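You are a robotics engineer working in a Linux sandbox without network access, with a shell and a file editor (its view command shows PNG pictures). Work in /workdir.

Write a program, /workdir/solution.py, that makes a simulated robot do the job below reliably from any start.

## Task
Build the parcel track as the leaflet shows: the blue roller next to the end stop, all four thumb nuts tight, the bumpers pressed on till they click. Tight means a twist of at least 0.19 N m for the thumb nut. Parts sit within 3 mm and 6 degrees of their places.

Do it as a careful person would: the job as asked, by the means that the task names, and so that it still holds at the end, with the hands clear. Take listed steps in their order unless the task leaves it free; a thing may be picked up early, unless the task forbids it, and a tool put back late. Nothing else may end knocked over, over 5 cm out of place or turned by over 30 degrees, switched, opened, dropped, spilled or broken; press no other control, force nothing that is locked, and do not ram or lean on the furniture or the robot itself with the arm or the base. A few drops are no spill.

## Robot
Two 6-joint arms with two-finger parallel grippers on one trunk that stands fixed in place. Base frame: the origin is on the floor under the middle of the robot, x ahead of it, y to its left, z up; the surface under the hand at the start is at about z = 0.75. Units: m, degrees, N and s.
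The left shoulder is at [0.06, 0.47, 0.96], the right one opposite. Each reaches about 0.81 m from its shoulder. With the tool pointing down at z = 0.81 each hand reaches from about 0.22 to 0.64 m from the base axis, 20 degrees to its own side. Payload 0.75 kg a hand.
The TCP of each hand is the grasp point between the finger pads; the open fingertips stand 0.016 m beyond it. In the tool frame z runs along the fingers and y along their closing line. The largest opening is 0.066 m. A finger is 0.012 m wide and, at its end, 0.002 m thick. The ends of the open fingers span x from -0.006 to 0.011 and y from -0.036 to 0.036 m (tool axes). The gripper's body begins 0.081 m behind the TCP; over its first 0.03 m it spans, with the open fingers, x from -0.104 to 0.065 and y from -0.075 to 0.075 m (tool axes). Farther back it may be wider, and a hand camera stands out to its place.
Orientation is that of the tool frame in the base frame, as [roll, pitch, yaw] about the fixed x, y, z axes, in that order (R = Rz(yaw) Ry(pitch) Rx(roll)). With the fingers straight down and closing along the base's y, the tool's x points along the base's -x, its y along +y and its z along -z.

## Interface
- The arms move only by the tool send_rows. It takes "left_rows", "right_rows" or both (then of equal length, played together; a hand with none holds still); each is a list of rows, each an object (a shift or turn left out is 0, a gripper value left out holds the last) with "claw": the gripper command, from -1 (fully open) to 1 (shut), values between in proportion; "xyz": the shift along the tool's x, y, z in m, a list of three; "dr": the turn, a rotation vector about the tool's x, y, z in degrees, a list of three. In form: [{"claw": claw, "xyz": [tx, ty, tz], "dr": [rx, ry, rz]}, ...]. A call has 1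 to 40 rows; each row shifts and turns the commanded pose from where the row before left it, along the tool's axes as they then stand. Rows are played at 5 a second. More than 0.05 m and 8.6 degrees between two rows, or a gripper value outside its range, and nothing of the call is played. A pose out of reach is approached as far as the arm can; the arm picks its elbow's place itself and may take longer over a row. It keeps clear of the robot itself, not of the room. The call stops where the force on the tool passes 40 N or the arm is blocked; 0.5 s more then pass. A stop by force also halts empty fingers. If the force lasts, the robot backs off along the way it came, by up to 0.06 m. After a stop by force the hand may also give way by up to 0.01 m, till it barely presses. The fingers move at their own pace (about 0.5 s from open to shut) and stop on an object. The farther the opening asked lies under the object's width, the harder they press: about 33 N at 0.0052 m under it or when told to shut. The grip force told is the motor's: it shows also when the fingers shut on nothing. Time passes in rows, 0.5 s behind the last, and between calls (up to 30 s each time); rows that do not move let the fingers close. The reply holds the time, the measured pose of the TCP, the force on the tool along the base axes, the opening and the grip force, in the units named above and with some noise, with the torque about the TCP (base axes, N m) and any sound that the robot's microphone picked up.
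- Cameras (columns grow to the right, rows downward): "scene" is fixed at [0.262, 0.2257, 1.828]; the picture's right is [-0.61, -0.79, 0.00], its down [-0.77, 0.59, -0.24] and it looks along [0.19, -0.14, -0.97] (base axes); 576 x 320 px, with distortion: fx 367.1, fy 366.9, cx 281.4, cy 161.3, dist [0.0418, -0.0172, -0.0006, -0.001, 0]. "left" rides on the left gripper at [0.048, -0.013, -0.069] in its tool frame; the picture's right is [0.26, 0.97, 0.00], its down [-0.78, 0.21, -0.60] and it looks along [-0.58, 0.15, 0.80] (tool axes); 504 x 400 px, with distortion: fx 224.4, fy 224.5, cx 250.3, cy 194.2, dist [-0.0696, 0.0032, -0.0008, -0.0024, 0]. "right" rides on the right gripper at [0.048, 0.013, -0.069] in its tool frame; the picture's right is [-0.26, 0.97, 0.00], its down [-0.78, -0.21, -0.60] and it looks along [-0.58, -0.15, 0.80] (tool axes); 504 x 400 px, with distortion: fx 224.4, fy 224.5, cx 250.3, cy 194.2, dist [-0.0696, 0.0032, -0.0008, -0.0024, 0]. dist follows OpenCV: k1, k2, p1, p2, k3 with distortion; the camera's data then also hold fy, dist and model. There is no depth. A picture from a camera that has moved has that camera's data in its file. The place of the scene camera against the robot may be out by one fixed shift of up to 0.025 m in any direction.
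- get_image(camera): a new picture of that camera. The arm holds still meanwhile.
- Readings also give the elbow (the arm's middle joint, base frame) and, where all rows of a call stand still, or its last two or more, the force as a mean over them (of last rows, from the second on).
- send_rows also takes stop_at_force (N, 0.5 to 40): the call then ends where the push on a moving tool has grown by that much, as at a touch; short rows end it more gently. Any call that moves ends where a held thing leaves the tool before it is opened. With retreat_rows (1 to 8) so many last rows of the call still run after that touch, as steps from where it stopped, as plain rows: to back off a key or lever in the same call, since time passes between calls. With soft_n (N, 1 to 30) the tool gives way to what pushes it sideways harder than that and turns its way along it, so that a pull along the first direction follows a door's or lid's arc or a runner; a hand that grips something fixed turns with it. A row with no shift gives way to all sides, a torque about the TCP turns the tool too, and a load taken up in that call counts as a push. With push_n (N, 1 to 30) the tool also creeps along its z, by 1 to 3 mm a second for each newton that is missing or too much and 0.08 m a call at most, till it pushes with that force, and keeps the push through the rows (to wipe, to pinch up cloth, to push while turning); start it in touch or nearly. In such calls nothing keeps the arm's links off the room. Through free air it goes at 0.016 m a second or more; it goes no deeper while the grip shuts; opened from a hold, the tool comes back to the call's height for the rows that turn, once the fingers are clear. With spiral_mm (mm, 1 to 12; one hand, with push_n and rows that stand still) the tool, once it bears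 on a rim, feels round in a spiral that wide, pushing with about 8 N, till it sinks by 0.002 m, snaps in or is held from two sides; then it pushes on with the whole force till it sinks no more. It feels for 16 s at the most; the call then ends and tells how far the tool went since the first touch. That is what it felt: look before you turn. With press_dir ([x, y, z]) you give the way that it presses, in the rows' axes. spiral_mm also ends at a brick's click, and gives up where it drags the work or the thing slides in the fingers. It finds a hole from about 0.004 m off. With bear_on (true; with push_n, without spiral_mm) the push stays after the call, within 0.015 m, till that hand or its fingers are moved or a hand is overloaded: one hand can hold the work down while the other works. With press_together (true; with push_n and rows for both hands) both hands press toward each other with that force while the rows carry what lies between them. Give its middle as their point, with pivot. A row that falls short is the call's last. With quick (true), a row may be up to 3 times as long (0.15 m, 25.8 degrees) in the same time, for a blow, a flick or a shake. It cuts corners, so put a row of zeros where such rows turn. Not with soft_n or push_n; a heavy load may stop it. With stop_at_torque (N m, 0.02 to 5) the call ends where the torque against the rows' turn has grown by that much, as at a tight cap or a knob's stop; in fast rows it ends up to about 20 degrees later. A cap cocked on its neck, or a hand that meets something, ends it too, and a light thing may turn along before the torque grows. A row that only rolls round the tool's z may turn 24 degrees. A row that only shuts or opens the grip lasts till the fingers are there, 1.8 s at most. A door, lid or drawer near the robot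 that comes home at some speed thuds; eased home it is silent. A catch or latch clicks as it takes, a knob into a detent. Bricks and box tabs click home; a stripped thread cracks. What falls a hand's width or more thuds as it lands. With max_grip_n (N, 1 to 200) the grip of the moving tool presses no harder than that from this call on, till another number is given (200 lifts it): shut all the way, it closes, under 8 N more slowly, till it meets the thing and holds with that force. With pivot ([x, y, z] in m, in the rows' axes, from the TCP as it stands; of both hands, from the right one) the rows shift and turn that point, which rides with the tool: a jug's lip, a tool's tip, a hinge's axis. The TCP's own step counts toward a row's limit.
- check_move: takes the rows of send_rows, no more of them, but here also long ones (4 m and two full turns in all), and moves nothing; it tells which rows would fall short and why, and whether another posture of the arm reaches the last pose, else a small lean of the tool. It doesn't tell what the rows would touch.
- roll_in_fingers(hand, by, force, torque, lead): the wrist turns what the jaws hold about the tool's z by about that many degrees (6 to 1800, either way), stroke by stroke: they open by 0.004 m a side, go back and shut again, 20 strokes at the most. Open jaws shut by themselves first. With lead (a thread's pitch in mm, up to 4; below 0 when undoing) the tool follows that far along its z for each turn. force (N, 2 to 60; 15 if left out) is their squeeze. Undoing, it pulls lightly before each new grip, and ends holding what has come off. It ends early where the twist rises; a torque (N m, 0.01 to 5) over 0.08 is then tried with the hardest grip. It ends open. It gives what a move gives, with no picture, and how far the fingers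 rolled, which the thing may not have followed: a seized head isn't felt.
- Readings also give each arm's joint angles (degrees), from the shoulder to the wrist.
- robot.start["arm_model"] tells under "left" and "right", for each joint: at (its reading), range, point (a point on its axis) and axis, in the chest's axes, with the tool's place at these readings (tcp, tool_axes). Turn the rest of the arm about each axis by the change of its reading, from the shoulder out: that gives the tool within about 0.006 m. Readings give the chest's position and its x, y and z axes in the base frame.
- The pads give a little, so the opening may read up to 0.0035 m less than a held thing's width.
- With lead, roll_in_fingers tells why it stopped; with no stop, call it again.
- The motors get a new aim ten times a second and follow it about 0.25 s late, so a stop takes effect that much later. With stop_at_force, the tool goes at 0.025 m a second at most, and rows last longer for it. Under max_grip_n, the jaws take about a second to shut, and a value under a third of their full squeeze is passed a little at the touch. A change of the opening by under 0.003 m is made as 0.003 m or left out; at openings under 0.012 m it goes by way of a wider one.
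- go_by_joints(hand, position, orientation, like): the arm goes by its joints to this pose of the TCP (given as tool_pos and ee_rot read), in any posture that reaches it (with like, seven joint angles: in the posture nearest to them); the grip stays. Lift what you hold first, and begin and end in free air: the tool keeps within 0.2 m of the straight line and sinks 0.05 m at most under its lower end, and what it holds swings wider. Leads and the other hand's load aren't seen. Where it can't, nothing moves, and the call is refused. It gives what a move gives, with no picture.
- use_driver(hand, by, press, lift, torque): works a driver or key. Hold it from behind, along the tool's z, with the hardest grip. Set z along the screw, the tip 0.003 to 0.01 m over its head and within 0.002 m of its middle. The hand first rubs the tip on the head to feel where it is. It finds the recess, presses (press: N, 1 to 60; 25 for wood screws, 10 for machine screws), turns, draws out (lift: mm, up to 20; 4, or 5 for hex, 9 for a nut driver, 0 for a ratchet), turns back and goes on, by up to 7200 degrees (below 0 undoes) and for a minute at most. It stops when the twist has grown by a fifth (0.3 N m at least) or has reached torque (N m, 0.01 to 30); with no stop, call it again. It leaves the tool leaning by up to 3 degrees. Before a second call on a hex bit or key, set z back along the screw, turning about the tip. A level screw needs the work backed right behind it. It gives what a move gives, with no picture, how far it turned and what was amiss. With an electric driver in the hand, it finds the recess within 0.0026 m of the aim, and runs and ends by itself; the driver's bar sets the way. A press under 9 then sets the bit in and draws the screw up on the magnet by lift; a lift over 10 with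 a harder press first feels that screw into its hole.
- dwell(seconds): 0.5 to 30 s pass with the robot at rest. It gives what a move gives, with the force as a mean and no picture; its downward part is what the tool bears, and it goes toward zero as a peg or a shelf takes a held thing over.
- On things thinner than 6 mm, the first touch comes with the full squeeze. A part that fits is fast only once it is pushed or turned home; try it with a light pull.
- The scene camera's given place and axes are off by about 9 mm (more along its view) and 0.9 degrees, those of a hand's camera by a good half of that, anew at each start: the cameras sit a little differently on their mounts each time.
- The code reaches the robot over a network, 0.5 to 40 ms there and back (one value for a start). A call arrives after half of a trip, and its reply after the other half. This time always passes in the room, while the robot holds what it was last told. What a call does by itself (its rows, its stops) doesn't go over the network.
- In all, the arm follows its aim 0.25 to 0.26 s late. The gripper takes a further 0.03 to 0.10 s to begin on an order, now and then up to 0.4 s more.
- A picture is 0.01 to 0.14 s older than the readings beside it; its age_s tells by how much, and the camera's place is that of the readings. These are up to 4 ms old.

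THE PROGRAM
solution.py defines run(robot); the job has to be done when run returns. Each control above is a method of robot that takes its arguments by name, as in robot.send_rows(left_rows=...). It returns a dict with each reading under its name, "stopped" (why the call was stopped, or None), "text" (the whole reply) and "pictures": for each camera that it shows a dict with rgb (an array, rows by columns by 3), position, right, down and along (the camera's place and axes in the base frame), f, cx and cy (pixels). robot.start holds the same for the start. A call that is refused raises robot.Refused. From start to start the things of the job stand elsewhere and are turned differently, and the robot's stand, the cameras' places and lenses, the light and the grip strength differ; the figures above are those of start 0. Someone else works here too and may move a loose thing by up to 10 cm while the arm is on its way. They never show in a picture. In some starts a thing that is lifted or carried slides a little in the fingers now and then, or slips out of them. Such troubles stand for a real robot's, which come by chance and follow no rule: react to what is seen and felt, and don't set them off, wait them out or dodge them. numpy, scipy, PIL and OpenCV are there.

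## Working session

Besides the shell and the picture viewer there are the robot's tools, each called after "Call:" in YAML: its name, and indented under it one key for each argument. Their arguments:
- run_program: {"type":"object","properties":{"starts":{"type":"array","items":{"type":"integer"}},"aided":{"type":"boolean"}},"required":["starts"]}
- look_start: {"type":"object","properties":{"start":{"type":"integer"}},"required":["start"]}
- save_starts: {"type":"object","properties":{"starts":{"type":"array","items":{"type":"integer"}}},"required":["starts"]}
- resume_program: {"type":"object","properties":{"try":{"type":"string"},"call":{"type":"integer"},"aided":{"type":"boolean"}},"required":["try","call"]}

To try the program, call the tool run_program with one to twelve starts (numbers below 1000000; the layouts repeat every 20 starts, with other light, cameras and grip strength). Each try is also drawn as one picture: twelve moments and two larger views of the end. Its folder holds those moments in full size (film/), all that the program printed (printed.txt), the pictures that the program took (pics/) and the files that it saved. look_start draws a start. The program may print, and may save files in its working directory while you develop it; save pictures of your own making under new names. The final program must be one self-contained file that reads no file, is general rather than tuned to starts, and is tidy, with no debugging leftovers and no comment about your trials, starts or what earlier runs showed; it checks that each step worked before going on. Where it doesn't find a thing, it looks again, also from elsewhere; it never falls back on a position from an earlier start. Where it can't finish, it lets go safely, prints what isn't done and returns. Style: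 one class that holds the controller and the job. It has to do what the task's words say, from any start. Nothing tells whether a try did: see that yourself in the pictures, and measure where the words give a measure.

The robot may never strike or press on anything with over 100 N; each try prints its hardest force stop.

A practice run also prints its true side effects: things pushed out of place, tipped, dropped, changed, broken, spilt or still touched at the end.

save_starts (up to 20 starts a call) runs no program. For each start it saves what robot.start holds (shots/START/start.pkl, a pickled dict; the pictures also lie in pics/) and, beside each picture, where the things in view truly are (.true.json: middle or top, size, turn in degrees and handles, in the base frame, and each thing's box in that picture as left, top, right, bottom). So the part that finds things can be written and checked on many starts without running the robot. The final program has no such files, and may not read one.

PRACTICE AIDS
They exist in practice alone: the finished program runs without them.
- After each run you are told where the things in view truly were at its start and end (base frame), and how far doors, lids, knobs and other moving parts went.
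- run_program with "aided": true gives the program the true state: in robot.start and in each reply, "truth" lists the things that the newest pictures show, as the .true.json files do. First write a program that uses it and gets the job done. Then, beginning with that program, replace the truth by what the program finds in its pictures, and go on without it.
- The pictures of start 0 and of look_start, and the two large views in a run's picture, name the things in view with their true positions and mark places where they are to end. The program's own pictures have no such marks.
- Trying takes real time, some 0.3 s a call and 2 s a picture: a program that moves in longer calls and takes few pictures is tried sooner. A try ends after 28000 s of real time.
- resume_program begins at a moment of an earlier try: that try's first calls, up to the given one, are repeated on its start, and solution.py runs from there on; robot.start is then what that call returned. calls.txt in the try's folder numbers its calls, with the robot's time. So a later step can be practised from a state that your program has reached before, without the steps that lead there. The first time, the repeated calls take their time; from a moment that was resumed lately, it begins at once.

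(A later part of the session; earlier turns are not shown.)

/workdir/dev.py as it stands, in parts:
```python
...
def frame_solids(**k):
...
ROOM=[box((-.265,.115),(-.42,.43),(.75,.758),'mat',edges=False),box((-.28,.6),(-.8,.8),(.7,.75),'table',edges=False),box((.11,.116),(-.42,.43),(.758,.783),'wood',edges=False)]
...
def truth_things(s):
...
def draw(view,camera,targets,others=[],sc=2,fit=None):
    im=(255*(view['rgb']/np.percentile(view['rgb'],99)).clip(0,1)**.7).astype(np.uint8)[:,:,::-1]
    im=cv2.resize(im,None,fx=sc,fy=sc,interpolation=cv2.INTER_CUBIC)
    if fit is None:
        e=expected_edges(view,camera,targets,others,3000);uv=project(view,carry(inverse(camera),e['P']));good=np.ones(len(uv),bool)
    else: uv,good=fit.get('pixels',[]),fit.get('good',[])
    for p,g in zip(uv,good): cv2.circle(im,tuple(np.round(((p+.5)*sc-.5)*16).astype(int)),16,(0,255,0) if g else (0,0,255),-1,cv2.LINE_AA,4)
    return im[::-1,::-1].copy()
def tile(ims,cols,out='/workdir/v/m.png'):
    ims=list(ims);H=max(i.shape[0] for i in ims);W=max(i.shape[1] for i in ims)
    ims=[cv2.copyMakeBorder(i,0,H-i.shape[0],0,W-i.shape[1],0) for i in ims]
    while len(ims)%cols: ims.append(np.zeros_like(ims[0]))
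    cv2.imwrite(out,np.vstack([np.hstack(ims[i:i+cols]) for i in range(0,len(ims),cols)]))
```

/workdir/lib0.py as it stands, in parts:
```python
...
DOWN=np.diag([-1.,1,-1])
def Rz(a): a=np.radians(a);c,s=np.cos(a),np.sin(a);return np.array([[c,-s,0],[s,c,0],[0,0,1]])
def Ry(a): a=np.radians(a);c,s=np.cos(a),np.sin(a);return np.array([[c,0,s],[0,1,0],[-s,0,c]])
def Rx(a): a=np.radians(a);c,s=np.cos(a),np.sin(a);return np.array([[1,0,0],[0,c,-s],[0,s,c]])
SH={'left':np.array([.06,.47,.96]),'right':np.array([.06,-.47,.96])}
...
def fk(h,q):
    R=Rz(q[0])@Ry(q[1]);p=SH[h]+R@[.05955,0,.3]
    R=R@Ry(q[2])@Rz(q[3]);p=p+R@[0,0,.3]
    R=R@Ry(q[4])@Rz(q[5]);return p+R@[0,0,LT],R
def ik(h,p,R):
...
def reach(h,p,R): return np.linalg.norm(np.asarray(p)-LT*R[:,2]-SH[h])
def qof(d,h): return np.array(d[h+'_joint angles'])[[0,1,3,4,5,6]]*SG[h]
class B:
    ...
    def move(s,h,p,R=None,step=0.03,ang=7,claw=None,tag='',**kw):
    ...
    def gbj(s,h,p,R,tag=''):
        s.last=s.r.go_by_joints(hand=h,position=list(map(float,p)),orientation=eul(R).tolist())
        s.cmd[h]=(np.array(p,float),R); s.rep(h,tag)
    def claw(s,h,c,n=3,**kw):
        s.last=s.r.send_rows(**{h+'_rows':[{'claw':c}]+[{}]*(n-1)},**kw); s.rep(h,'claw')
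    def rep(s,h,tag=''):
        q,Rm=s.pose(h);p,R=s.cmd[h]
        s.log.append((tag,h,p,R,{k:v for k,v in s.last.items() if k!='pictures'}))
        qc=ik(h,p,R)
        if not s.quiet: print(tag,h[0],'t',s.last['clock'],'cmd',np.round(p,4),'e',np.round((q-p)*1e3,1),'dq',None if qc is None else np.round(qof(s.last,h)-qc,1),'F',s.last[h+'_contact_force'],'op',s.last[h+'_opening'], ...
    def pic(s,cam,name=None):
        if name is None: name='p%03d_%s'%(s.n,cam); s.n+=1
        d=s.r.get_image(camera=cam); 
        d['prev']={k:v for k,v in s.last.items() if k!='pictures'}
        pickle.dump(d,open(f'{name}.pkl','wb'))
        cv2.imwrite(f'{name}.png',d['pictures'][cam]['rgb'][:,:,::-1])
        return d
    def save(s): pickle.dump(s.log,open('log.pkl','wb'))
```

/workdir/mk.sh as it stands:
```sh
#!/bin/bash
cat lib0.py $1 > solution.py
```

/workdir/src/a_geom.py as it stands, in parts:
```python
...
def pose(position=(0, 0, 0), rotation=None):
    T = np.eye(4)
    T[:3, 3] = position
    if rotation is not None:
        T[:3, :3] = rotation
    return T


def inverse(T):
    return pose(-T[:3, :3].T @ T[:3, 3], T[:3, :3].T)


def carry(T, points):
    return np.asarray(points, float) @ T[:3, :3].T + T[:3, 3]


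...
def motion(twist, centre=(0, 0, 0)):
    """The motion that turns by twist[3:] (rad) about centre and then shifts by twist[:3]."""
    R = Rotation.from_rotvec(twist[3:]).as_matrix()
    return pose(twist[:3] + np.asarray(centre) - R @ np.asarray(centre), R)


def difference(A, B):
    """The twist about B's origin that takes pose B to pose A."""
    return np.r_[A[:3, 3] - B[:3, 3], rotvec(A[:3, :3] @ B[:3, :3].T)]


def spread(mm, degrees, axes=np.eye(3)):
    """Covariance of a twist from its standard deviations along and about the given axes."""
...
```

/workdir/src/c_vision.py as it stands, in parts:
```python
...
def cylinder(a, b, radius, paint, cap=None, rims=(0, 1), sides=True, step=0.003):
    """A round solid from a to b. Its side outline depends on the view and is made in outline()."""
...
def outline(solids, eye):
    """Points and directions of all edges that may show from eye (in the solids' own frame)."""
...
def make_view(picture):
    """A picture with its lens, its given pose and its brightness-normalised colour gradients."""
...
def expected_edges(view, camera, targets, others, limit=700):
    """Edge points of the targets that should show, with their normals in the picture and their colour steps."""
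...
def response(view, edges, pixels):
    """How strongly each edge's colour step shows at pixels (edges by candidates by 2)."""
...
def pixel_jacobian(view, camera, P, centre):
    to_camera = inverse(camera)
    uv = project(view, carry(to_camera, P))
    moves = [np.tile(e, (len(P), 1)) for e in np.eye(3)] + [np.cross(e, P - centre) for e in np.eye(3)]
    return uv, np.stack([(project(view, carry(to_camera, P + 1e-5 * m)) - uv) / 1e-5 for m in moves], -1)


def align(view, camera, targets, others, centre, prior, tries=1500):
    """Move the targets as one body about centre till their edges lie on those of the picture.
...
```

View /workdir/v/m.png

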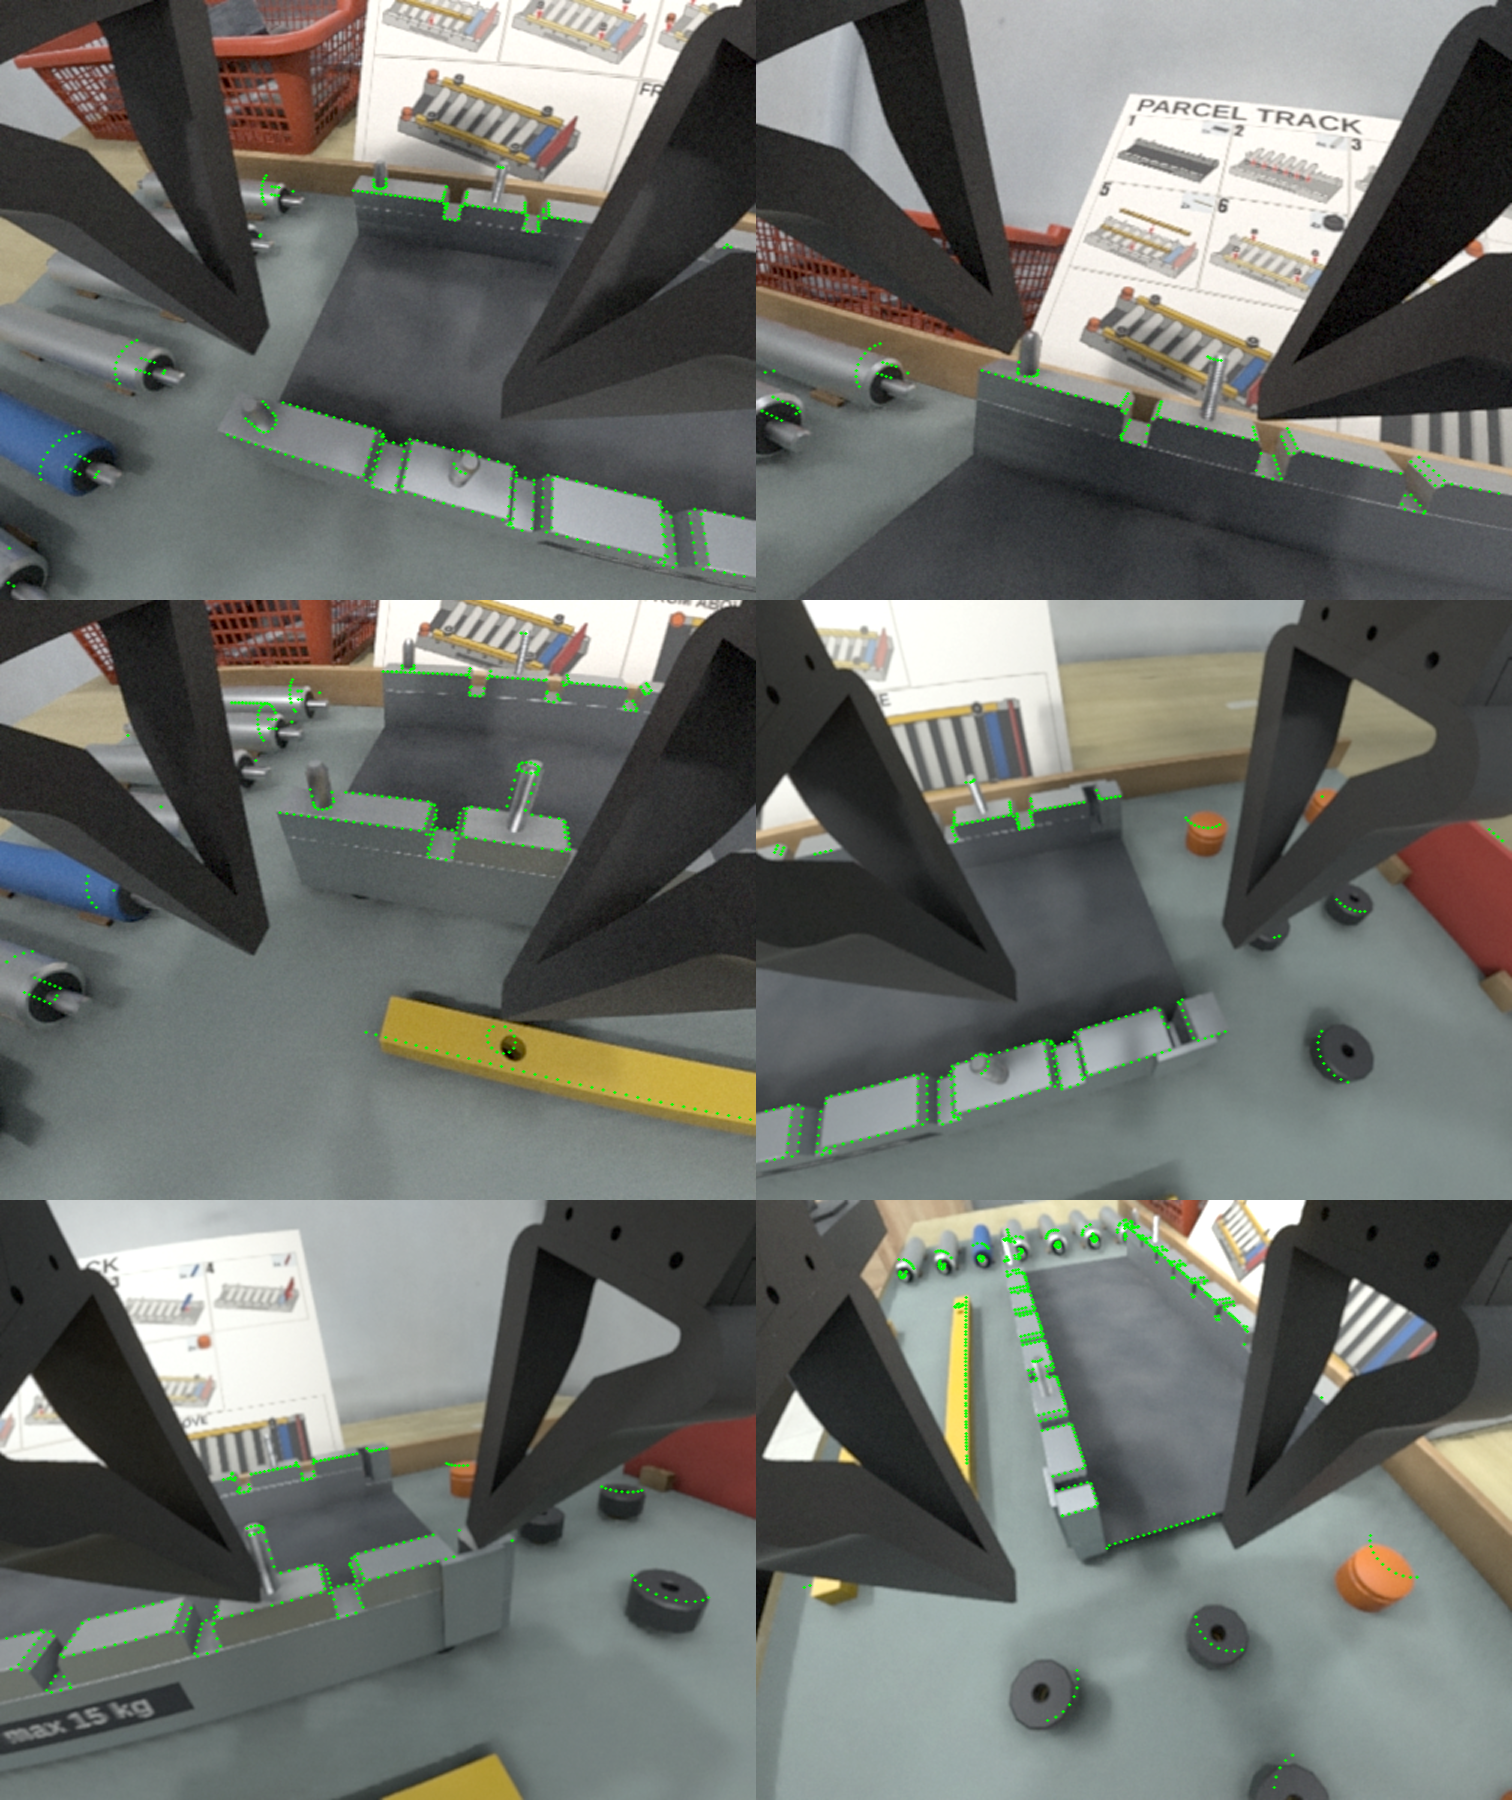

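```bash
cd /workdir; cat > ba.py <<'E'
from dev import *
def match(v,cam,targets,others,window):
    e=expected_edges(v,cam,targets,others,2500)
    allP=np.vstack([carry(T,outline(s,carry(inverse(T),cam[:3,3]))[0]) for s,T in targets])
    from scipy.spatial import cKDTree
    idx=cKDTree(allP).query(e['P'])[1]
    uv,J=pixel_jacobian(v,cam,e['P'],cam[:3,3]);J=np.einsum('nd,ndk->nk',e['normal'],J)
    offsets=np.arange(-window-1,window+1.01,0.5)
    value,skew=response(v,e,uv[:,None]+offsets[None,:,None]*e['normal'][:,None])
    before,middle,after=value[:,:-2],value[:,1:-1],value[:,2:]
    peak=(middle>=before)&(middle>after)&(middle>0.025+1.2*skew[:,1:-1])
    merit=peak*np.sqrt(np.clip(middle,0,0.3))*np.exp(-0.5*(offsets[1:-1]/(0.7*window))**2)
    rows,k=np.arange(len(uv)),merit.argmax(1)
    a,b,c=before[rows,k],middle[rows,k],after[rows,k]
    miss=offsets[k+1]+0.25*np.clip((a-c)/np.minimum(a-2*b+c,-1e-9),-1,1)
    trust=(merit[rows,k]>0)*np.clip(b/0.1,0,1)
    return idx,J,miss,trust,allP
def bundle(V,model,par,free,others,windows,camsp=spread(5,1),psd=0.003):
    par=dict(par)
    for w in windows:
        tg=model(par);pert=[model({**par,k:par[k]+2e-6}) for k in free]
        blocks=[]
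        for v in V:
            idx,J,miss,trust,allP=match(v,v['cam'],tg,others(par),w)
            Js=[]
            for t2 in pert:
                P2=np.vstack([carry(T,outline(s,carry(inverse(T),v['cam'][:3,3]))[0]) for s,T in t2])
                Js.append((((P2-allP)[idx]/2e-6)*J[:,:3]).sum(1) if len(P2)==len(allP) else np.zeros(len(idx)))
            blocks.append((J,np.array(Js).T,miss,trust))
        n=len(free);dx=np.zeros(n+6*len(V))
        for _ in range(4):
            H=np.zeros((len(dx),)*2);g=np.zeros(len(dx));H[:n,:n]=np.eye(n)/psd**2
            for i,(J,Js,miss,trust) in enumerate(blocks):
                ii=np.r_[np.arange(n),n+6*i+np.arange(6)];A=np.hstack([Js,J])
                left=miss-A@dx[ii];wt=trust/(1+(left/(0.3*w))**2)**2/(0.4*w)**2
                H[np.ix_(ii,ii)]+=(A.T*wt)@A;g[ii]+=(A.T*wt)@miss
                H[n+6*i:n+6*i+6,n+6*i:n+6*i+6]+=np.linalg.inv(camsp)
                V[i]['share']=((trust>0)&(abs(left)<1)).mean()
            dx=np.linalg.solve(H,g)
        for k,d in zip(free,dx): par[k]+=d
        for i,v in enumerate(V): v['cam']=inverse(motion(dx[n+6*i:n+6*i+6],v['cam'][:3,3]))@v['cam']
    sd=np.sqrt(np.diag(np.linalg.inv(H)))[:n]
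    print(' '.join('%s=%.2f(%.2f)'%(k,par[k]*1e3,s*1e3) for k,s in zip(free,sd)));print(np.round([v['share'] for v in V],2),flush=True)
    return par
E
cat > t3.py <<'E'
from ba import *
import dev
things,F=truth_things(10)
res=pickle.load(open('v/res.pkl','rb'));par,cams=pickle.load(open('v/res2.pkl','rb'))
par.update(fx=0.46,fy=0.06,fz=0.005,rl=.063,rr=.013,ra=.003,rz=-.0004,hr=.004,hy=.115,gw=.0075,nr=.0128,nb=-.003,br=.0135,sh=0.025,floor=0.762,bot=0.755)
def FF(p): return pose((p['fx'],p['fy'],p['fz']))
def model(p):
    out=[(frame_solids(**p),FF(p))]
    ro=lambda c:[cylinder((-p['rl'],0,p['rz']),(p['rl'],0,p['rz']),p['rr'],c,cap='black'),cylinder((-.083,0,p['rz']),(.083,0,p['rz']),p['ra'],'steel')]
    G=[box((-p['gw'],p['gw']),(-.155,.155),(-.007,.007),'guide')]+[cylinder((0,y,0),(0,y,.00705),p['hr'],'hole',rims=(1,),sides=False) for y in(-p['hy'],p['hy'])]
    for s,T in things:
        c=s[0]['paint']
        if c=='guide' and T[0,3]<0.3: continue
        out.append(({'steel':ro('steel'),'blue':ro('blue'),'guide':G,'nut':[cylinder((0,0,p['nb']),(0,0,.009),p['nr'],'nut')],'bumper':[cylinder((0,0,-.011),(0,0,.011),p['br'],'bumper')],'red':s}[c],T))
    return out
others=lambda p:[(ROOM,pose((p['fx']+.01,.05,0)))]
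V=[]
for f,cam in cams.items():
    h='left' if 'left' in f else 'right'
    v=make_view(pickle.load(open(f,'rb'))['pictures'][h]);v['blind']=res[f][1];v['f']=f
    v['cam']=pose((0,.005,.005))@cam;V.append(v)
for v in V:
    c=v['cam'][:3,3]
    fit=align(v,v['cam'],model(par),others(par),c,spread(2,0.5),tries=2000);v['cam']=inverse(motion(fit['twist'],c))@v['cam']
par=bundle(V,model,par,'fx fy fz rl xc pitch'.split(),others,(8,8,6,6,5,4,4))
for v in V:
    c=v['cam'][:3,3]
    fit=align(v,v['cam'],model(par),others(par),c,spread(3,0.7),tries=3000);v['cam']=inverse(motion(fit['twist'],c))@v['cam']
free='fx fy fz xc w sh ph py sy1 sy2 yl yr ey ew floor depth slot cx cz pitch sr pr bot rl rr ra hr hy gw nr nb br'.split()
par=bundle(V,model,par,free,others,(5,4,4,3,3))
par=bundle(V,model,par,free,others,(3,3,2.5,2,2))
pickle.dump((par,{v['f']:v['cam'] for v in V}),open('v/res3.pkl','wb'))
for v in V:
    dd=difference(v['cam'],v['given']);print(v['f'][-14:],'%.2f'%v['share'],np.round(dd[:3]*1e3,1),np.round(np.degrees(dd[3:]),1))
tile([draw(v,v['cam'],model(par),others(par),sc=1.5) for v in V if v['f'].split('/')[-1][:4] in('p001','p015','p017','p022')],2)
E
time python3 t3.py
```

```text
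fx=460.32(0.07) fy=59.58(0.09) fz=6.40(0.10) rl=64.94(0.12) xc=75.96(0.05) pitch=46.04(0.02)
[0.62 0.63 0.55 0.61 0.64 0.73 0.58 0.53 0.66 0.61 0.82 0.51 0.62 0.62 0.74 0.65 0.69 0.74 0.69 0.8  0.51 0.44 0.44 0.42 0.64]
fx=460.11(0.06) fy=59.55(0.08) fz=6.75(0.09) xc=75.88(0.05) w=16.50(0.04) sh=23.15(0.12) ph=16.70(3.00) py=184.32(0.12) sy1=116.02(0.12) sy2=-114.75(0.15) yl=200.04(0.09) yr=-200.28(0.10) ey=-182.14(0.12) ew=10.06(0.18) floor=760.99(0.10) depth=12.26(0.07) slot=9.44(0.08) cx=1.59(0.05) cz=3.89(0.27) pitch=46.06(0.02) sr=2.35(0.06) pr=3.70(0.06) bot=751.97(0.12) rl=64.88(0.10) rr=12.94(0.03) ra=2.88(0.07) hr=3.62(0.11) hy=114.95(0.20) gw=7.57(0.04) nr=12.45(0.06) nb=-2.40(0.22) br=12.93(0.09)
[0.62 0.63 0.59 0.62 0.69 0.74 0.66 0.59 0.64 0.64 0.87 0.52 0.66 0.65 0.78 0.68 0.71 0.69 0.7  0.82 0.62 0.5  0.44 0.51 0.66]
fx=460.15(0.04) fy=59.64(0.06) fz=6.70(0.07) xc=75.95(0.03) w=16.54(0.03) sh=23.19(0.09) ph=16.70(3.00) py=184.53(0.09) sy1=116.21(0.09) sy2=-114.93(0.11) yl=200.24(0.07) yr=-200.51(0.07) ey=-182.28(0.09) ew=10.01(0.13) floor=760.85(0.07) depth=12.26(0.05) slot=9.48(0.06) cx=1.58(0.04) cz=4.16(0.21) pitch=46.11(0.02) sr=2.32(0.05) pr=3.69(0.05) bot=751.94(0.09) rl=64.46(0.07) rr=12.97(0.02) ra=2.75(0.06) hr=3.61(0.08) hy=115.12(0.14) gw=7.59(0.03) nr=12.50(0.04) nb=-2.28(0.16) br=12.57(0.07)
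[0.62 0.62 0.58 0.6  0.68 0.73 0.65 0.59 0.64 0.62 0.87 0.52 0.67 0.65 0.78 0.67 0.7  0.69 0.7  0.82 0.63 0.5  0.44 0.5  0.66]
/p000_left.pkl 0.62 [ 7.6 -0.8 -6.1] [ 2.7 -0.5  1.8]
/p001_left.pkl 0.62 [ 7.5 -0.5 -5.8] [ 2.6 -0.3  1.3]
/p002_left.pkl 0.58 [ 7.2 -1.7 -6.4] [ 2.8 -0.1  1.6]
/p003_left.pkl 0.60 [ 6.7 -2.3 -4.9] [ 2.2 -0.3  1.7]
/p004_left.pkl 0.68 [ 7.6 -0.9 -7.3] [ 2.6 -0.8  1.5]
/p005_left.pkl 0.73 [ 8.8 -2.3 -3.6] [ 1.6 -0.7  1.8]
/p006_left.pkl 0.65 [10.3 -1.9 -1.7] [ 0.6 -1.4  0.8]
/p007_left.pkl 0.59 [ 9.7 -4.8  1.8] [ 0.1 -1.2  0.8]
/p008_left.pkl 0.64 [ 1.7 -7.9 -3.2] [ 2.7 -0.   1.2]
/p009_left.pkl 0.62 [ 1.7 -9.3 -3.1] [2.4 0.9 1.1]
/p010_left.pkl 0.87 [ 3.9 -8.1 -3.5] [2.2 0.6 1.2]
/p012_left.pkl 0.52 [ 7.5 -0.9 -5.6] [ 2.5 -0.1  1.4]
/p014_left.pkl 0.67 [ 2.5 -8.5 -2.4] [2.3 0.8 0.9]
/p015_left.pkl 0.65 [ 7.3  0.5 -6.4] [ 2.3 -0.5  0.9]
p016_right.pkl 0.78 [ 2.2 -4.2  4.9] [-1.   0.9 -2.6]
p017_right.pkl 0.67 [ 1.7 -4.7  4.8] [-1.   0.8 -2.6]
p018_right.pkl 0.70 [ 2.8 -3.8  4.9] [-1.   1.3 -2.7]
p019_right.pkl 0.69 [ 0.4 -3.7  4.4] [-0.6  0.9 -2.9]
p020_right.pkl 0.70 [ 3. -4.  5.] [-1.1  0.8 -2.6]
p021_right.pkl 0.82 [ 1.4 -4.2  4.1] [-0.2  1.3 -2.7]
p022_right.pkl 0.63 [ 3.6 -3.6  3. ] [ 0.3 -0.  -3. ]
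p023_right.pkl 0.50 [-2.8 -4.3  3.2] [ 0.6  1.1 -3.9]
p024_right.pkl 0.44 [ 0.4 -4.4  2.5] [-0.3  0.5 -3. ]
p025_right.pkl 0.50 [-3.5 -7.3  3.2] [-0.   1.5 -3. ]
p026_right.pkl 0.66 [-2.8 -6.8  2.2] [-0.1  1.2 -3.1]
real	1m13.034s
user	1m13.846s
sys	0m1.072s
```

View /workdir/v/m.png

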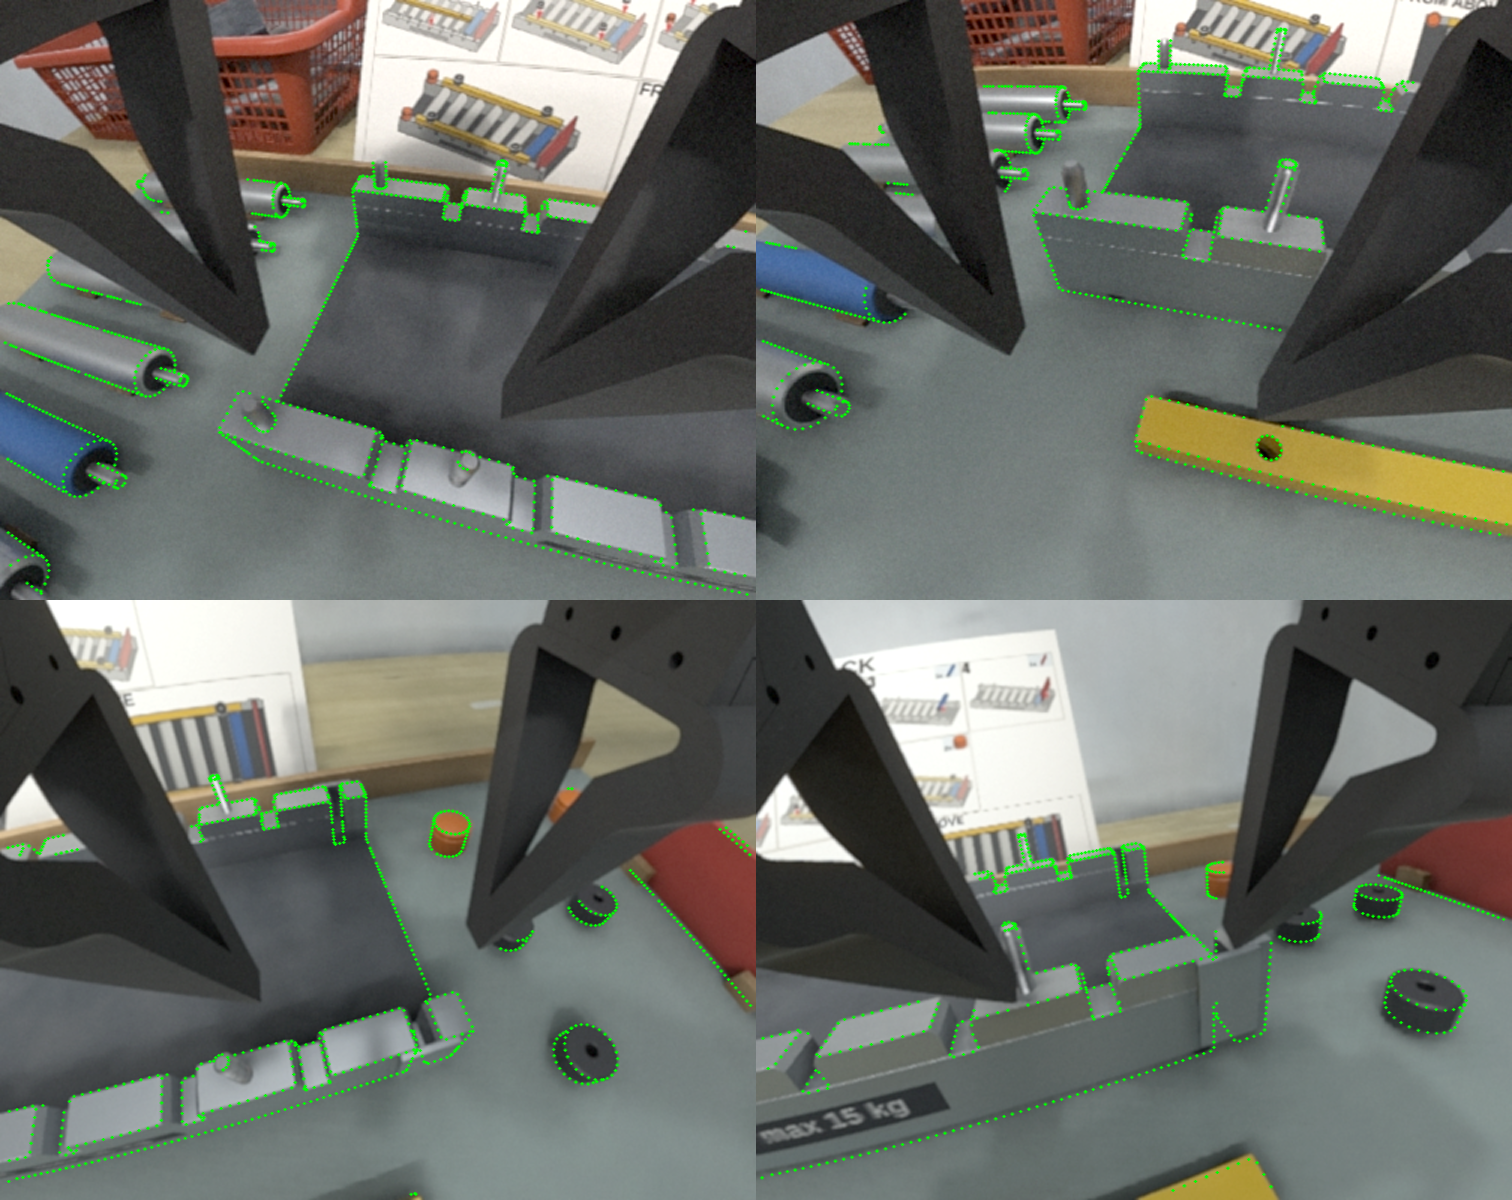

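```bash
cd /workdir; cat > t4.py <<'E'
from ba import *
import lib0
exec(open('t3.py').read().split("V=[]")[0])
par,cams=pickle.load(open('v/res3.pkl','rb'))
D={'left':[],'right':[]}
for f in res:
    h='left' if 'left' in f else 'right'
    d=pickle.load(open(f,'rb'));v=make_view(d['pictures'][h]);v['blind']=res[f][1]
    cam=cams.get(f,res[f][0]);c=cam[:3,3]
    fit=align(v,cam,model(par),others(par),c,spread(4,1),tries=3000)
    cam=inverse(motion(fit['twist'],c))@cam
    D[h].append((f,cam,v['given'],fit['information'],d,fit['share']))
print(d.keys())
pickle.dump(D,open('v/D.pkl','wb'))
E
python3 t4.py; cat > t5.py <<'E'
from dev import *
import lib0
from lib0 import Rz,Ry,SH
D=pickle.load(open('v/D.pkl','rb'))
def joints(h,q):
    R=Rz(q[0]);A=[EZ,R@EY,R@EY];R=R@Ry(q[1]);e=SH[h]+R@[.05955,0,.3];R=R@Ry(q[2]);A.append(R@EZ);R=R@Rz(q[3]);w=e+R@[0,0,.3];A.append(R@EY);R=R@Ry(q[4]);A.append(R@EZ)
    return np.array(A),np.array([SH[h],SH[h],e,w,w,w]),R@Rz(q[5])
def design(h,q,given,kind):
    A,P,R=joints(h,q);c=given[:3,3]
    J=np.vstack([np.cross(A,c-P).T,A.T])
    Rc=R
    C=np.block([[Rc,np.zeros((3,3))],[np.zeros((3,3)),Rc]])
    cols=[J,C];sd=[np.radians([2]*6),np.r_[[.005]*3,np.radians([.6]*3)]]
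    if kind>=1:
        m=[(P[1]+P[2])/2,(P[2]+P[3])/2,P[3]+0.09*R[:,2]-0.01*R[:,0]];ms=[0.8,0.9,1.0]
        tau=np.array([sum(ms[k]*np.cross(m[k]-P[i],[0,0,-9.8])@A[i] for k in range(3) if k>=[0,0,1,2,2,2][i]) for i in range(6)])
        cols.append((J*tau)[:,1:5]);sd.append(np.radians([.3,.3,2,2]))
    if kind>=2:
        cols.append((J*np.tanh(tau/0.03))[:,3:5]);sd.append(np.radians([1,1]))
    if kind>=3:
        cols.append(np.block([[np.eye(3),np.cross(np.eye(3),c-SH[h]).T],[np.zeros((3,3)),np.eye(3)]]));sd.append(np.r_[[.003]*3,np.radians([.5]*3)])
    return np.hstack(cols),np.concatenate(sd)
for kind in range(4):
  for h in D:
    rows=[]
    for f,cam,given,I,d,sh in D[h]:
        q=lib0.qof(d['prev'],h);A,sd=design(h,q,given,kind)
        W=np.linalg.inv(np.linalg.inv(I+np.eye(6)*1e-3)+spread(.3,.1))
        rows.append((A,difference(cam,given),W,f,q))
    H=np.diag(1/sd**2)+sum(A.T@W@A for A,y,W,*_ in rows);x=np.linalg.solve(H,sum(A.T@W@y for A,y,W,*_ in rows))
    print(kind,h,'chi2/6',np.round([(y-A@x)@W@(y-A@x)/6 for A,y,W,*_ in rows],1))
    print('  dq',np.round(np.degrees(x[:6]),2),'cam',np.round(x[6:9]*1e3,1),np.round(np.degrees(x[9:12]),2),'k',np.round(np.degrees(x[12:18]),2),np.round(x[18:]*1e3,1))
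    if kind==1:
        for A,y,W,f,q in rows: r=y-A@x;print('    ',f[-14:-10],np.round(q),np.round(r[:3]*1e3,1),np.round(np.degrees(r[3:]),2))
E
python3 t5.py
```

```text
dict_keys(['stopped', 'text', 'taken', 'pictures', 'prev'])
0 left chi2/6 [0.2 0.5 0.8 2.1 1.2 1.2 3.2 0.8 1.9 1.1 1.  2.2 1.6 4.1 2.1 1.5]
  dq [-0.72  0.67 -0.7   2.46  1.14 -2.9 ] cam [-7.3  0.9  3.5] [-0.14  0.2  -0.34] k [] []
0 right chi2/6 [ 1.6  2.9  1.4  1.6  1.7  2.3 16.8 11.6  8.9  6.4  6.4 16.6  3.   1.2 11.8  4.4  3.8]
  dq [-0.65  0.23  0.03  0.24  0.95  1.74] cam [ 0.6 -0.8 -6.4] [ 0.06 -0.    0.32] k [] []
1 left chi2/6 [0.3 0.4 0.7 2.1 1.1 0.7 2.1 0.5 1.3 1.  1.5 2.3 1.7 3.5 2.2 1.2]
  dq [-0.73  0.62 -0.3   2.48  1.17 -2.95] cam [-7.1  1.   3.4] [-0.12  0.24 -0.33] k [ 0.01 -0.13 -0.31  0.05] []
     /p00 [-38.  17.  89.  -0.  74. -38.] [-0.6  0.2 -0.2] [-0.03 -0.02 -0.04]
     /p00 [-38.  24.  97.  -0.  60. -38.] [-0.   0.2  0.5] [ 0.04 -0.04  0.02]
     /p00 [-31.  32.  84.  -0.  65. -32.] [ 0.  -0.8  0.2] [ 0.14 -0.1   0.1 ]
     /p00 [-30.  36.  77.   5.  60. -32.] [-1.  -0.8  0.5] [ 0.01 -0.27  0.03]
     /p00 [-47.  36.  79.   0.  67. -46.] [ 0.8 -0.   0. ] [ 0.03 -0.06 -0.  ]
     /p00 [-44.  39.  71.  16.  58. -51.] [ 0.8 -0.5  0.3] [ 0.03  0.15 -0.06]
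     /p00 [-55.  19. 119.  46.  34. -92.] [ 0.5  0.8 -0.8] [ 0.05 -0.12 -0.07]
     /p00 [ -42.   28.  109.   74.   29. -105.] [-0.2 -0.4  0.2] [0.22 0.08 0.18]
     /p00 [-30.  19. 108.  -0.  54.  59.] [0.9 0.2 0.1] [0.1  0.13 0.12]
     /p00 [-20.  27.  93. -14.  52.  59.] [-0.3 -0.4 -0. ] [ 0.22 -0.2   0.06]
     /p01 [-34.  20.  94. -11.  51.  32.] [ 0.4  0.3 -0.9] [ 0.05  0.08 -0.06]
     /p01 [-43.  30.  83.  -3.  29.   4.] [ 1.8 -0.1 -0.5] [ 0.17  0.4  -0.05]
     /p01 [-26.  11. 105.   0.  65. -26.] [-1.1 -0.5 -0.5] [-0.18 -0.27 -0.01]
     /p01 [-15.   4. 134.   0.  44. -15.] [-0.9 -1.9 -0.2] [ 0.17 -0.2   0.16]
     /p01 [-12.  14. 120.  -0.  47.  68.] [ 0.1 -1.   0.8] [0.05 0.06 0.13]
     /p01 [-45.  20. 112.  -0.  48. -44.] [ 0.1  0.7 -0.1] [ 0.01 -0.19  0.04]
1 right chi2/6 [ 1.2  2.5  1.5  1.8  1.2  2.1 17.6  9.7  6.8  5.8  4.6 14.6  4.4  1.9 11.4  5.4  3.6]
  dq [-0.66  0.72 -0.81  0.34  0.82  1.68] cam [ 0.4 -0.8 -6.6] [ 0.14 -0.05  0.32] k [-0.06  0.24 -0.04  0.02] []
     p016 [48. 31. 67. -0. 83. 47.] [-0.2 -0.4  0.4] [-0.18 -0.09  0.12]
     p017 [48. 36. 76. -0. 69. 47.] [-0.5 -0.7 -0. ] [-0.23 -0.19  0.18]
     p018 [40. 44. 63. -0. 75. 40.] [ 1.4  0.9 -0.2] [-0.37  0.35  0.  ]
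     p019 [39. 49. 54. -6. 71. 40.] [-0.1  1.5 -0.1] [-0.25 -0.1  -0.04]
     p020 [54. 52. 46. -0. 82. 53.] [-0.4  0.2  0. ] [-0.23 -0.07  0.15]
     p021 [ 51.  61.  30. -15.  78.  53.] [0.3 1.1 0.3] [-0.01  0.37  0.11]
     p022 [ 62.  31.  97. -38.  45.  88.] [ 3.1  0.5 -0.4] [ 0.28 -0.32  0.08]
     p023 [ 51.  38.  89. -60.  40.  94.] [-1.8  1.5  1. ] [ 0.03  0.91 -0.91]
     p024 [ 41.  28.  92.   0.  60. -49.] [ 0.5  0.5 -2.4] [ 0.2  -0.41 -0.1 ]
     p025 [ 31.  34.  81.  11.  55. -45.] [-2.3 -0.7 -1.1] [ 0.1  -0.04 -0.39]
     p026 [ 44.  32.  75.   7.  57. -19.] [-1.9 -0.1 -1.2] [ 0.27 -0.18 -0.45]
     p027 [51. 46. 54. -5. 42.  9.] [ 6.  -0.6  3.7] [ 0.45  2.68 -0.17]
     p028 [39. 21. 91. -0. 70. 38.] [2.7 2.8 0.5] [-0.66  0.16 -0.2 ]
     p029 [ 36.  23. 100.  -0.  58.  36.] [0.1 0.5 0.9] [-0.24 -0.01 -0.05]
     p030 [ 36.  33.  95. -18.  38.  50.] [-0.2 -1.6  0.3] [ 0.92 -0.1   0.78]
     p031 [ 49.  21. 119. -29.  32.  73.] [ 0.9 -1.5 -0.3] [-0.13  0.23  0.16]
     p032 [ 31.  11. 118.   0.  54.  75.] [-1.2 -2.1 -0.4] [ 0.99 -0.04  0.22]
2 left chi2/6 [0.4 0.6 0.6 1.8 1.4 0.6 1.6 0.4 1.2 0.7 1.3 2.1 1.4 3.4 2.3 1.4]
  dq [-0.76  0.63 -0.31  2.53  1.21 -3.01] cam [-7.2  1.   3.4] [-0.11  0.24 -0.33] k [ 0.01 -0.12 -0.6   0.21  0.06 -0.11] []
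2 right chi2/6 [ 0.9  1.9  1.4  2.   1.   1.9 17.9  9.1  7.5  5.5  3.6 16.3  4.4  1.8 11.   5.4  3.3]
  dq [-0.67  0.65 -0.77  0.37  0.8   1.7 ] cam [ 0.7 -0.8 -6.4] [0.14 0.03 0.3 ] k [-0.05  0.23  0.33 -0.06 -0.15  0.02] []
3 left chi2/6 [0.3 0.4 0.1 0.6 0.2 0.2 0.2 0.6 0.3 1.  0.2 0.4 0.6 0.3 0.1 0.3]
  dq [-0.68  0.    0.17  2.45  1.05 -3.03] cam [-6.2  1.5  3.4] [ 0.04  0.2  -0.26] k [ 0.02 -0.03  0.14 -0.07 -0.04 -0.03] [ 3.3 -2.8 -1.   2.4 -3.1 -0.7]
3 right chi2/6 [ 0.4  1.4  0.8  0.7  0.8  0.9 17.3  8.7  6.8  6.7  3.5 14.4  4.3  2.2 10.   3.2  2.7]
  dq [-0.33  0.32 -0.18  0.3   0.92  2.01] cam [ 1.1 -0.7 -7.7] [0.25 0.2  0.34] k [ 0.    0.15  0.09 -0.26 -0.2  -0.02] [ 3.3 -1.2 -3.7  9.2 -6.6 -0.4]
```

```bash
cd /workdir; cat > e3.py <<'E'
def run(robot):
    b=B(robot); b.quiet=True
    rng=np.random.default_rng(1)
    H=(('left',1),('right',-1))
    for h,sg in H: b.gbj(h,[0.3,sg*0.35,1.0],DOWN)
    # finger pictures against the wall
    for h,sg in H:
        b.move(h,[0.5,sg*0.35,1.05],Ry(-50)@DOWN)
        for c in(-1,0,0.6,1):
            b.claw(h,c,5); b.pic(h,f'fing_{h}_{c}')
        b.claw(h,-1,4)
    if robot.start['left_tool_pos'][0]<0.33:
      b.move('right',[0.42,-0.05,0.95],Rz(90)@Ry(-60)@DOWN)
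      for i,R in enumerate((DOWN,Rz(-90)@DOWN)):
        b.move('left',[0.42,0.13,0.95],R); b.pic('right',f'other{i}')
      b.move('left',[0.42,0.3,1.0],DOWN);b.move('right',[0.42,-0.3,1.0],DOWN)
    out=[]
    for k in range(12):
        Q={};
        while True:
            p=np.array([rng.uniform(.3,.66),rng.uniform(0.15,.45),rng.uniform(.9,.96)])
            R=Rz(rng.uniform(-45,10))@Ry(-rng.uniform(0,55))@Rx(rng.uniform(-15,15))@Rz(rng.uniform(-70,70))@DOWN
            if 0.3<reach('left',p,R)<0.59 and (k%2 or reach('left',p,R)>0.55) and p[0]<0.55+(p[1]>0.35)*0.1 and ik('left',p,R)[4]>15: break
        M=np.diag([1,-1,1.])
        b.gbj('left',p,R);b.gbj('right',M@p,M@R@M)
        for h,sg in H: Q[h]=ik(h,*b.cmd[h])
        off=np.zeros(6);dirn=rng.choice([-1,1],6)
        amp=np.array([1,2.2,2.5,2,2,2.])
        for j in range(14):
            dirn=np.where(abs(off)>=amp*rng.uniform(.6,1,6),-np.sign(off),dirn)
            off=off+dirn*amp*rng.choice([0.06,0.3,0.9],6)
            rows={}
            for h,sg in H:
                p,R=fk(h,Q[h]+off*(np.ones(6) if sg>0 else [-1,1,1,-1,1,-1]))
                rows[h+'_rows']=b.rows(h,p,R,step=0.05,ang=8)+[{}];b.cmd[h]=(p,R)
            n=max(map(len,rows.values()))
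            for r in rows.values(): r+=[{}]*(n-len(r))
            b.last=robot.send_rows(**rows)
            for h,sg in H: b.rep(h,'f%d'%k)
            if len(b.last['text'].split('\n'))>22: out.append(b.last['text'][:300])
        b.last=robot.dwell(seconds=2)
        for h,sg in H: b.rep(h,'d%d'%k)
    b.save()
    print(out[:2])
E
./mk.sh e3.py
```

```text
(no output)
```

Call:
run_program:
  starts: [11,13]

```text
start 11: the program ran to its end; ended at 283 s after 233 calls; force stops 0; side effects: none; picture: runs/005_start11/film.png
truly, at the start (base frame, m): steel roller middle [0.599, 0.295, 0.771], turned 0.0 degrees; steel roller middle [0.395, 0.295, 0.771], turned 0.0 degrees; steel roller middle [0.65, 0.295, 0.771], turned 0.0 degrees; steel roller middle [0.446, 0.295, 0.771], turned 0.0 degrees; steel roller middle [0.701, 0.295, 0.771], turned 0.0 degrees; steel roller middle [0.548, 0.295, 0.771], turned 0.0 degrees; brake roller middle [0.497, 0.295, 0.771], turned 0.0 degrees; end stop middle [0.55, -0.43, 0.789], turned -90.0 degrees; side guide middle [0.472, -0.05, 0.765], turned -90.0 degrees; side guide middle [0.388, -0.034, 0.765], turned -98.0 degrees; entry bumper middle [0.665, -0.3, 0.769], turned -90.0 degrees; thumb nut middle [0.58, -0.3, 0.767], turned -90.0 degrees; thumb nut middle [0.58, -0.362, 0.767], turned -90.0 degrees; entry bumper middle [0.665, -0.362, 0.769], turned -90.0 degrees; thumb nut middle [0.505, -0.3, 0.767], turned -90.0 degrees; thumb nut middle [0.401, -0.332, 0.767], turned -12.0 degrees
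truly, at the end (base frame, m): steel roller middle [0.599, 0.295, 0.771], turned 0.0 degrees; steel roller middle [0.395, 0.295, 0.771], turned 0.0 degrees; steel roller middle [0.65, 0.295, 0.771], turned 0.0 degrees; steel roller middle [0.446, 0.295, 0.771], turned 0.0 degrees; steel roller middle [0.701, 0.295, 0.771], turned 0.0 degrees; steel roller middle [0.548, 0.295, 0.771], turned 0.0 degrees; brake roller middle [0.497, 0.295, 0.771], turned 0.0 degrees; end stop middle [0.55, -0.43, 0.789], turned -90.0 degrees; side guide middle [0.472, -0.05, 0.765], turned -90.0 degrees; side guide middle [0.388, -0.034, 0.765], turned -98.0 degrees; entry bumper middle [0.665, -0.3, 0.769], turned -90.0 degrees; thumb nut middle [0.58, -0.3, 0.767], turned -90.0 degrees; thumb nut middle [0.58, -0.362, 0.767], turned -90.0 degrees; entry bumper middle [0.665, -0.362, 0.769], turned -90.0 degrees; thumb nut middle [0.505, -0.3, 0.767], turned -90.0 degrees; thumb nut middle [0.401, -0.332, 0.767], turned -12.0 degrees
[]

start 13: the program ran to its end; ended at 273 s after 226 calls; force stops 0; side effects: none; picture: runs/005_start13/film.png
truly, at the start (base frame, m): steel roller middle [0.599, 0.395, 0.771], turned 0.0 degrees; steel roller middle [0.395, 0.395, 0.771], turned 0.0 degrees; steel roller middle [0.65, 0.395, 0.771], turned 0.0 degrees; steel roller middle [0.446, 0.395, 0.771], turned 0.0 degrees; steel roller middle [0.701, 0.395, 0.771], turned 0.0 degrees; steel roller middle [0.548, 0.395, 0.771], turned 0.0 degrees; brake roller middle [0.497, 0.395, 0.771], turned 0.0 degrees; end stop middle [0.55, -0.33, 0.789], turned -90.0 degrees; side guide middle [0.472, 0.05, 0.765], turned -90.0 degrees; side guide middle [0.388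, 0.122, 0.765], turned 96.0 degrees; entry bumper middle [0.665, -0.2, 0.769], turned -90.0 degrees; thumb nut middle [0.58, -0.2, 0.767], turned -90.0 degrees; thumb nut middle [0.58, -0.262, 0.767], turned -90.0 degrees; entry bumper middle [0.665, -0.262, 0.769], turned -90.0 degrees; thumb nut middle [0.505, -0.2, 0.767], turned -90.0 degrees; thumb nut middle [0.412, -0.281, 0.767], turned 45.0 degrees
truly, at the end (base frame, m): steel roller middle [0.599, 0.395, 0.771], turned 0.0 degrees; steel roller middle [0.395, 0.395, 0.771], turned 0.0 degrees; steel roller middle [0.65, 0.395, 0.771], turned 0.0 degrees; steel roller middle [0.446, 0.395, 0.771], turned 0.0 degrees; steel roller middle [0.701, 0.395, 0.771], turned 0.0 degrees; steel roller middle [0.548, 0.395, 0.771], turned 0.0 degrees; brake roller middle [0.497, 0.395, 0.771], turned 0.0 degrees; end stop middle [0.55, -0.33, 0.789], turned -90.0 degrees; side guide middle [0.472, 0.05, 0.765], turned -90.0 degrees; side guide middle [0.388, 0.122, 0.765], turned 96.0 degrees; entry bumper middle [0.665, -0.2, 0.769], turned -90.0 degrees; thumb nut middle [0.58, -0.2, 0.767], turned -90.0 degrees; thumb nut middle [0.58, -0.262, 0.767], turned -90.0 degrees; entry bumper middle [0.665, -0.262, 0.769], turned -90.0 degrees; thumb nut middle [0.505, -0.2, 0.767], turned -90.0 degrees; thumb nut middle [0.412, -0.281, 0.767], turned 45.0 degrees
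[]
```

```bash
cd /workdir; ls runs runs/005* runs/006* | tr '\n' ' '
```

```text
runs: 002_start1 003_start16 004_start10 005_start11 005_start13  runs/005_start11: calls.txt film film.png fing_left_-1.pkl fing_left_-1.png fing_left_0.6.pkl fing_left_0.6.png fing_left_0.pkl fing_left_0.png fing_left_1.pkl fing_left_1.png fing_right_-1.pkl fing_right_-1.png fing_right_0.6.pkl fing_right_0.6.png fing_right_0.pkl fing_right_0.png fing_right_1.pkl fing_right_1.png log.pkl other0.pkl other0.png other1.pkl other1.png pics printed.txt solution.py  runs/005_start13: calls.txt film film.png fing_left_-1.pkl fing_left_-1.png fing_left_0.6.pkl fing_left_0.6.png fing_left_0.pkl fing_left_0.png fing_left_1.pkl fing_left_1.png fing_right_-1.pkl fing_right_-1.png fing_right_0.6.pkl fing_right_0.6.png fing_right_0.pkl fing_right_0.png fing_right_1.pkl fing_right_1.png log.pkl pics printed.txt solution.py ls: cannot access 'runs/006*': No such file or directory
```

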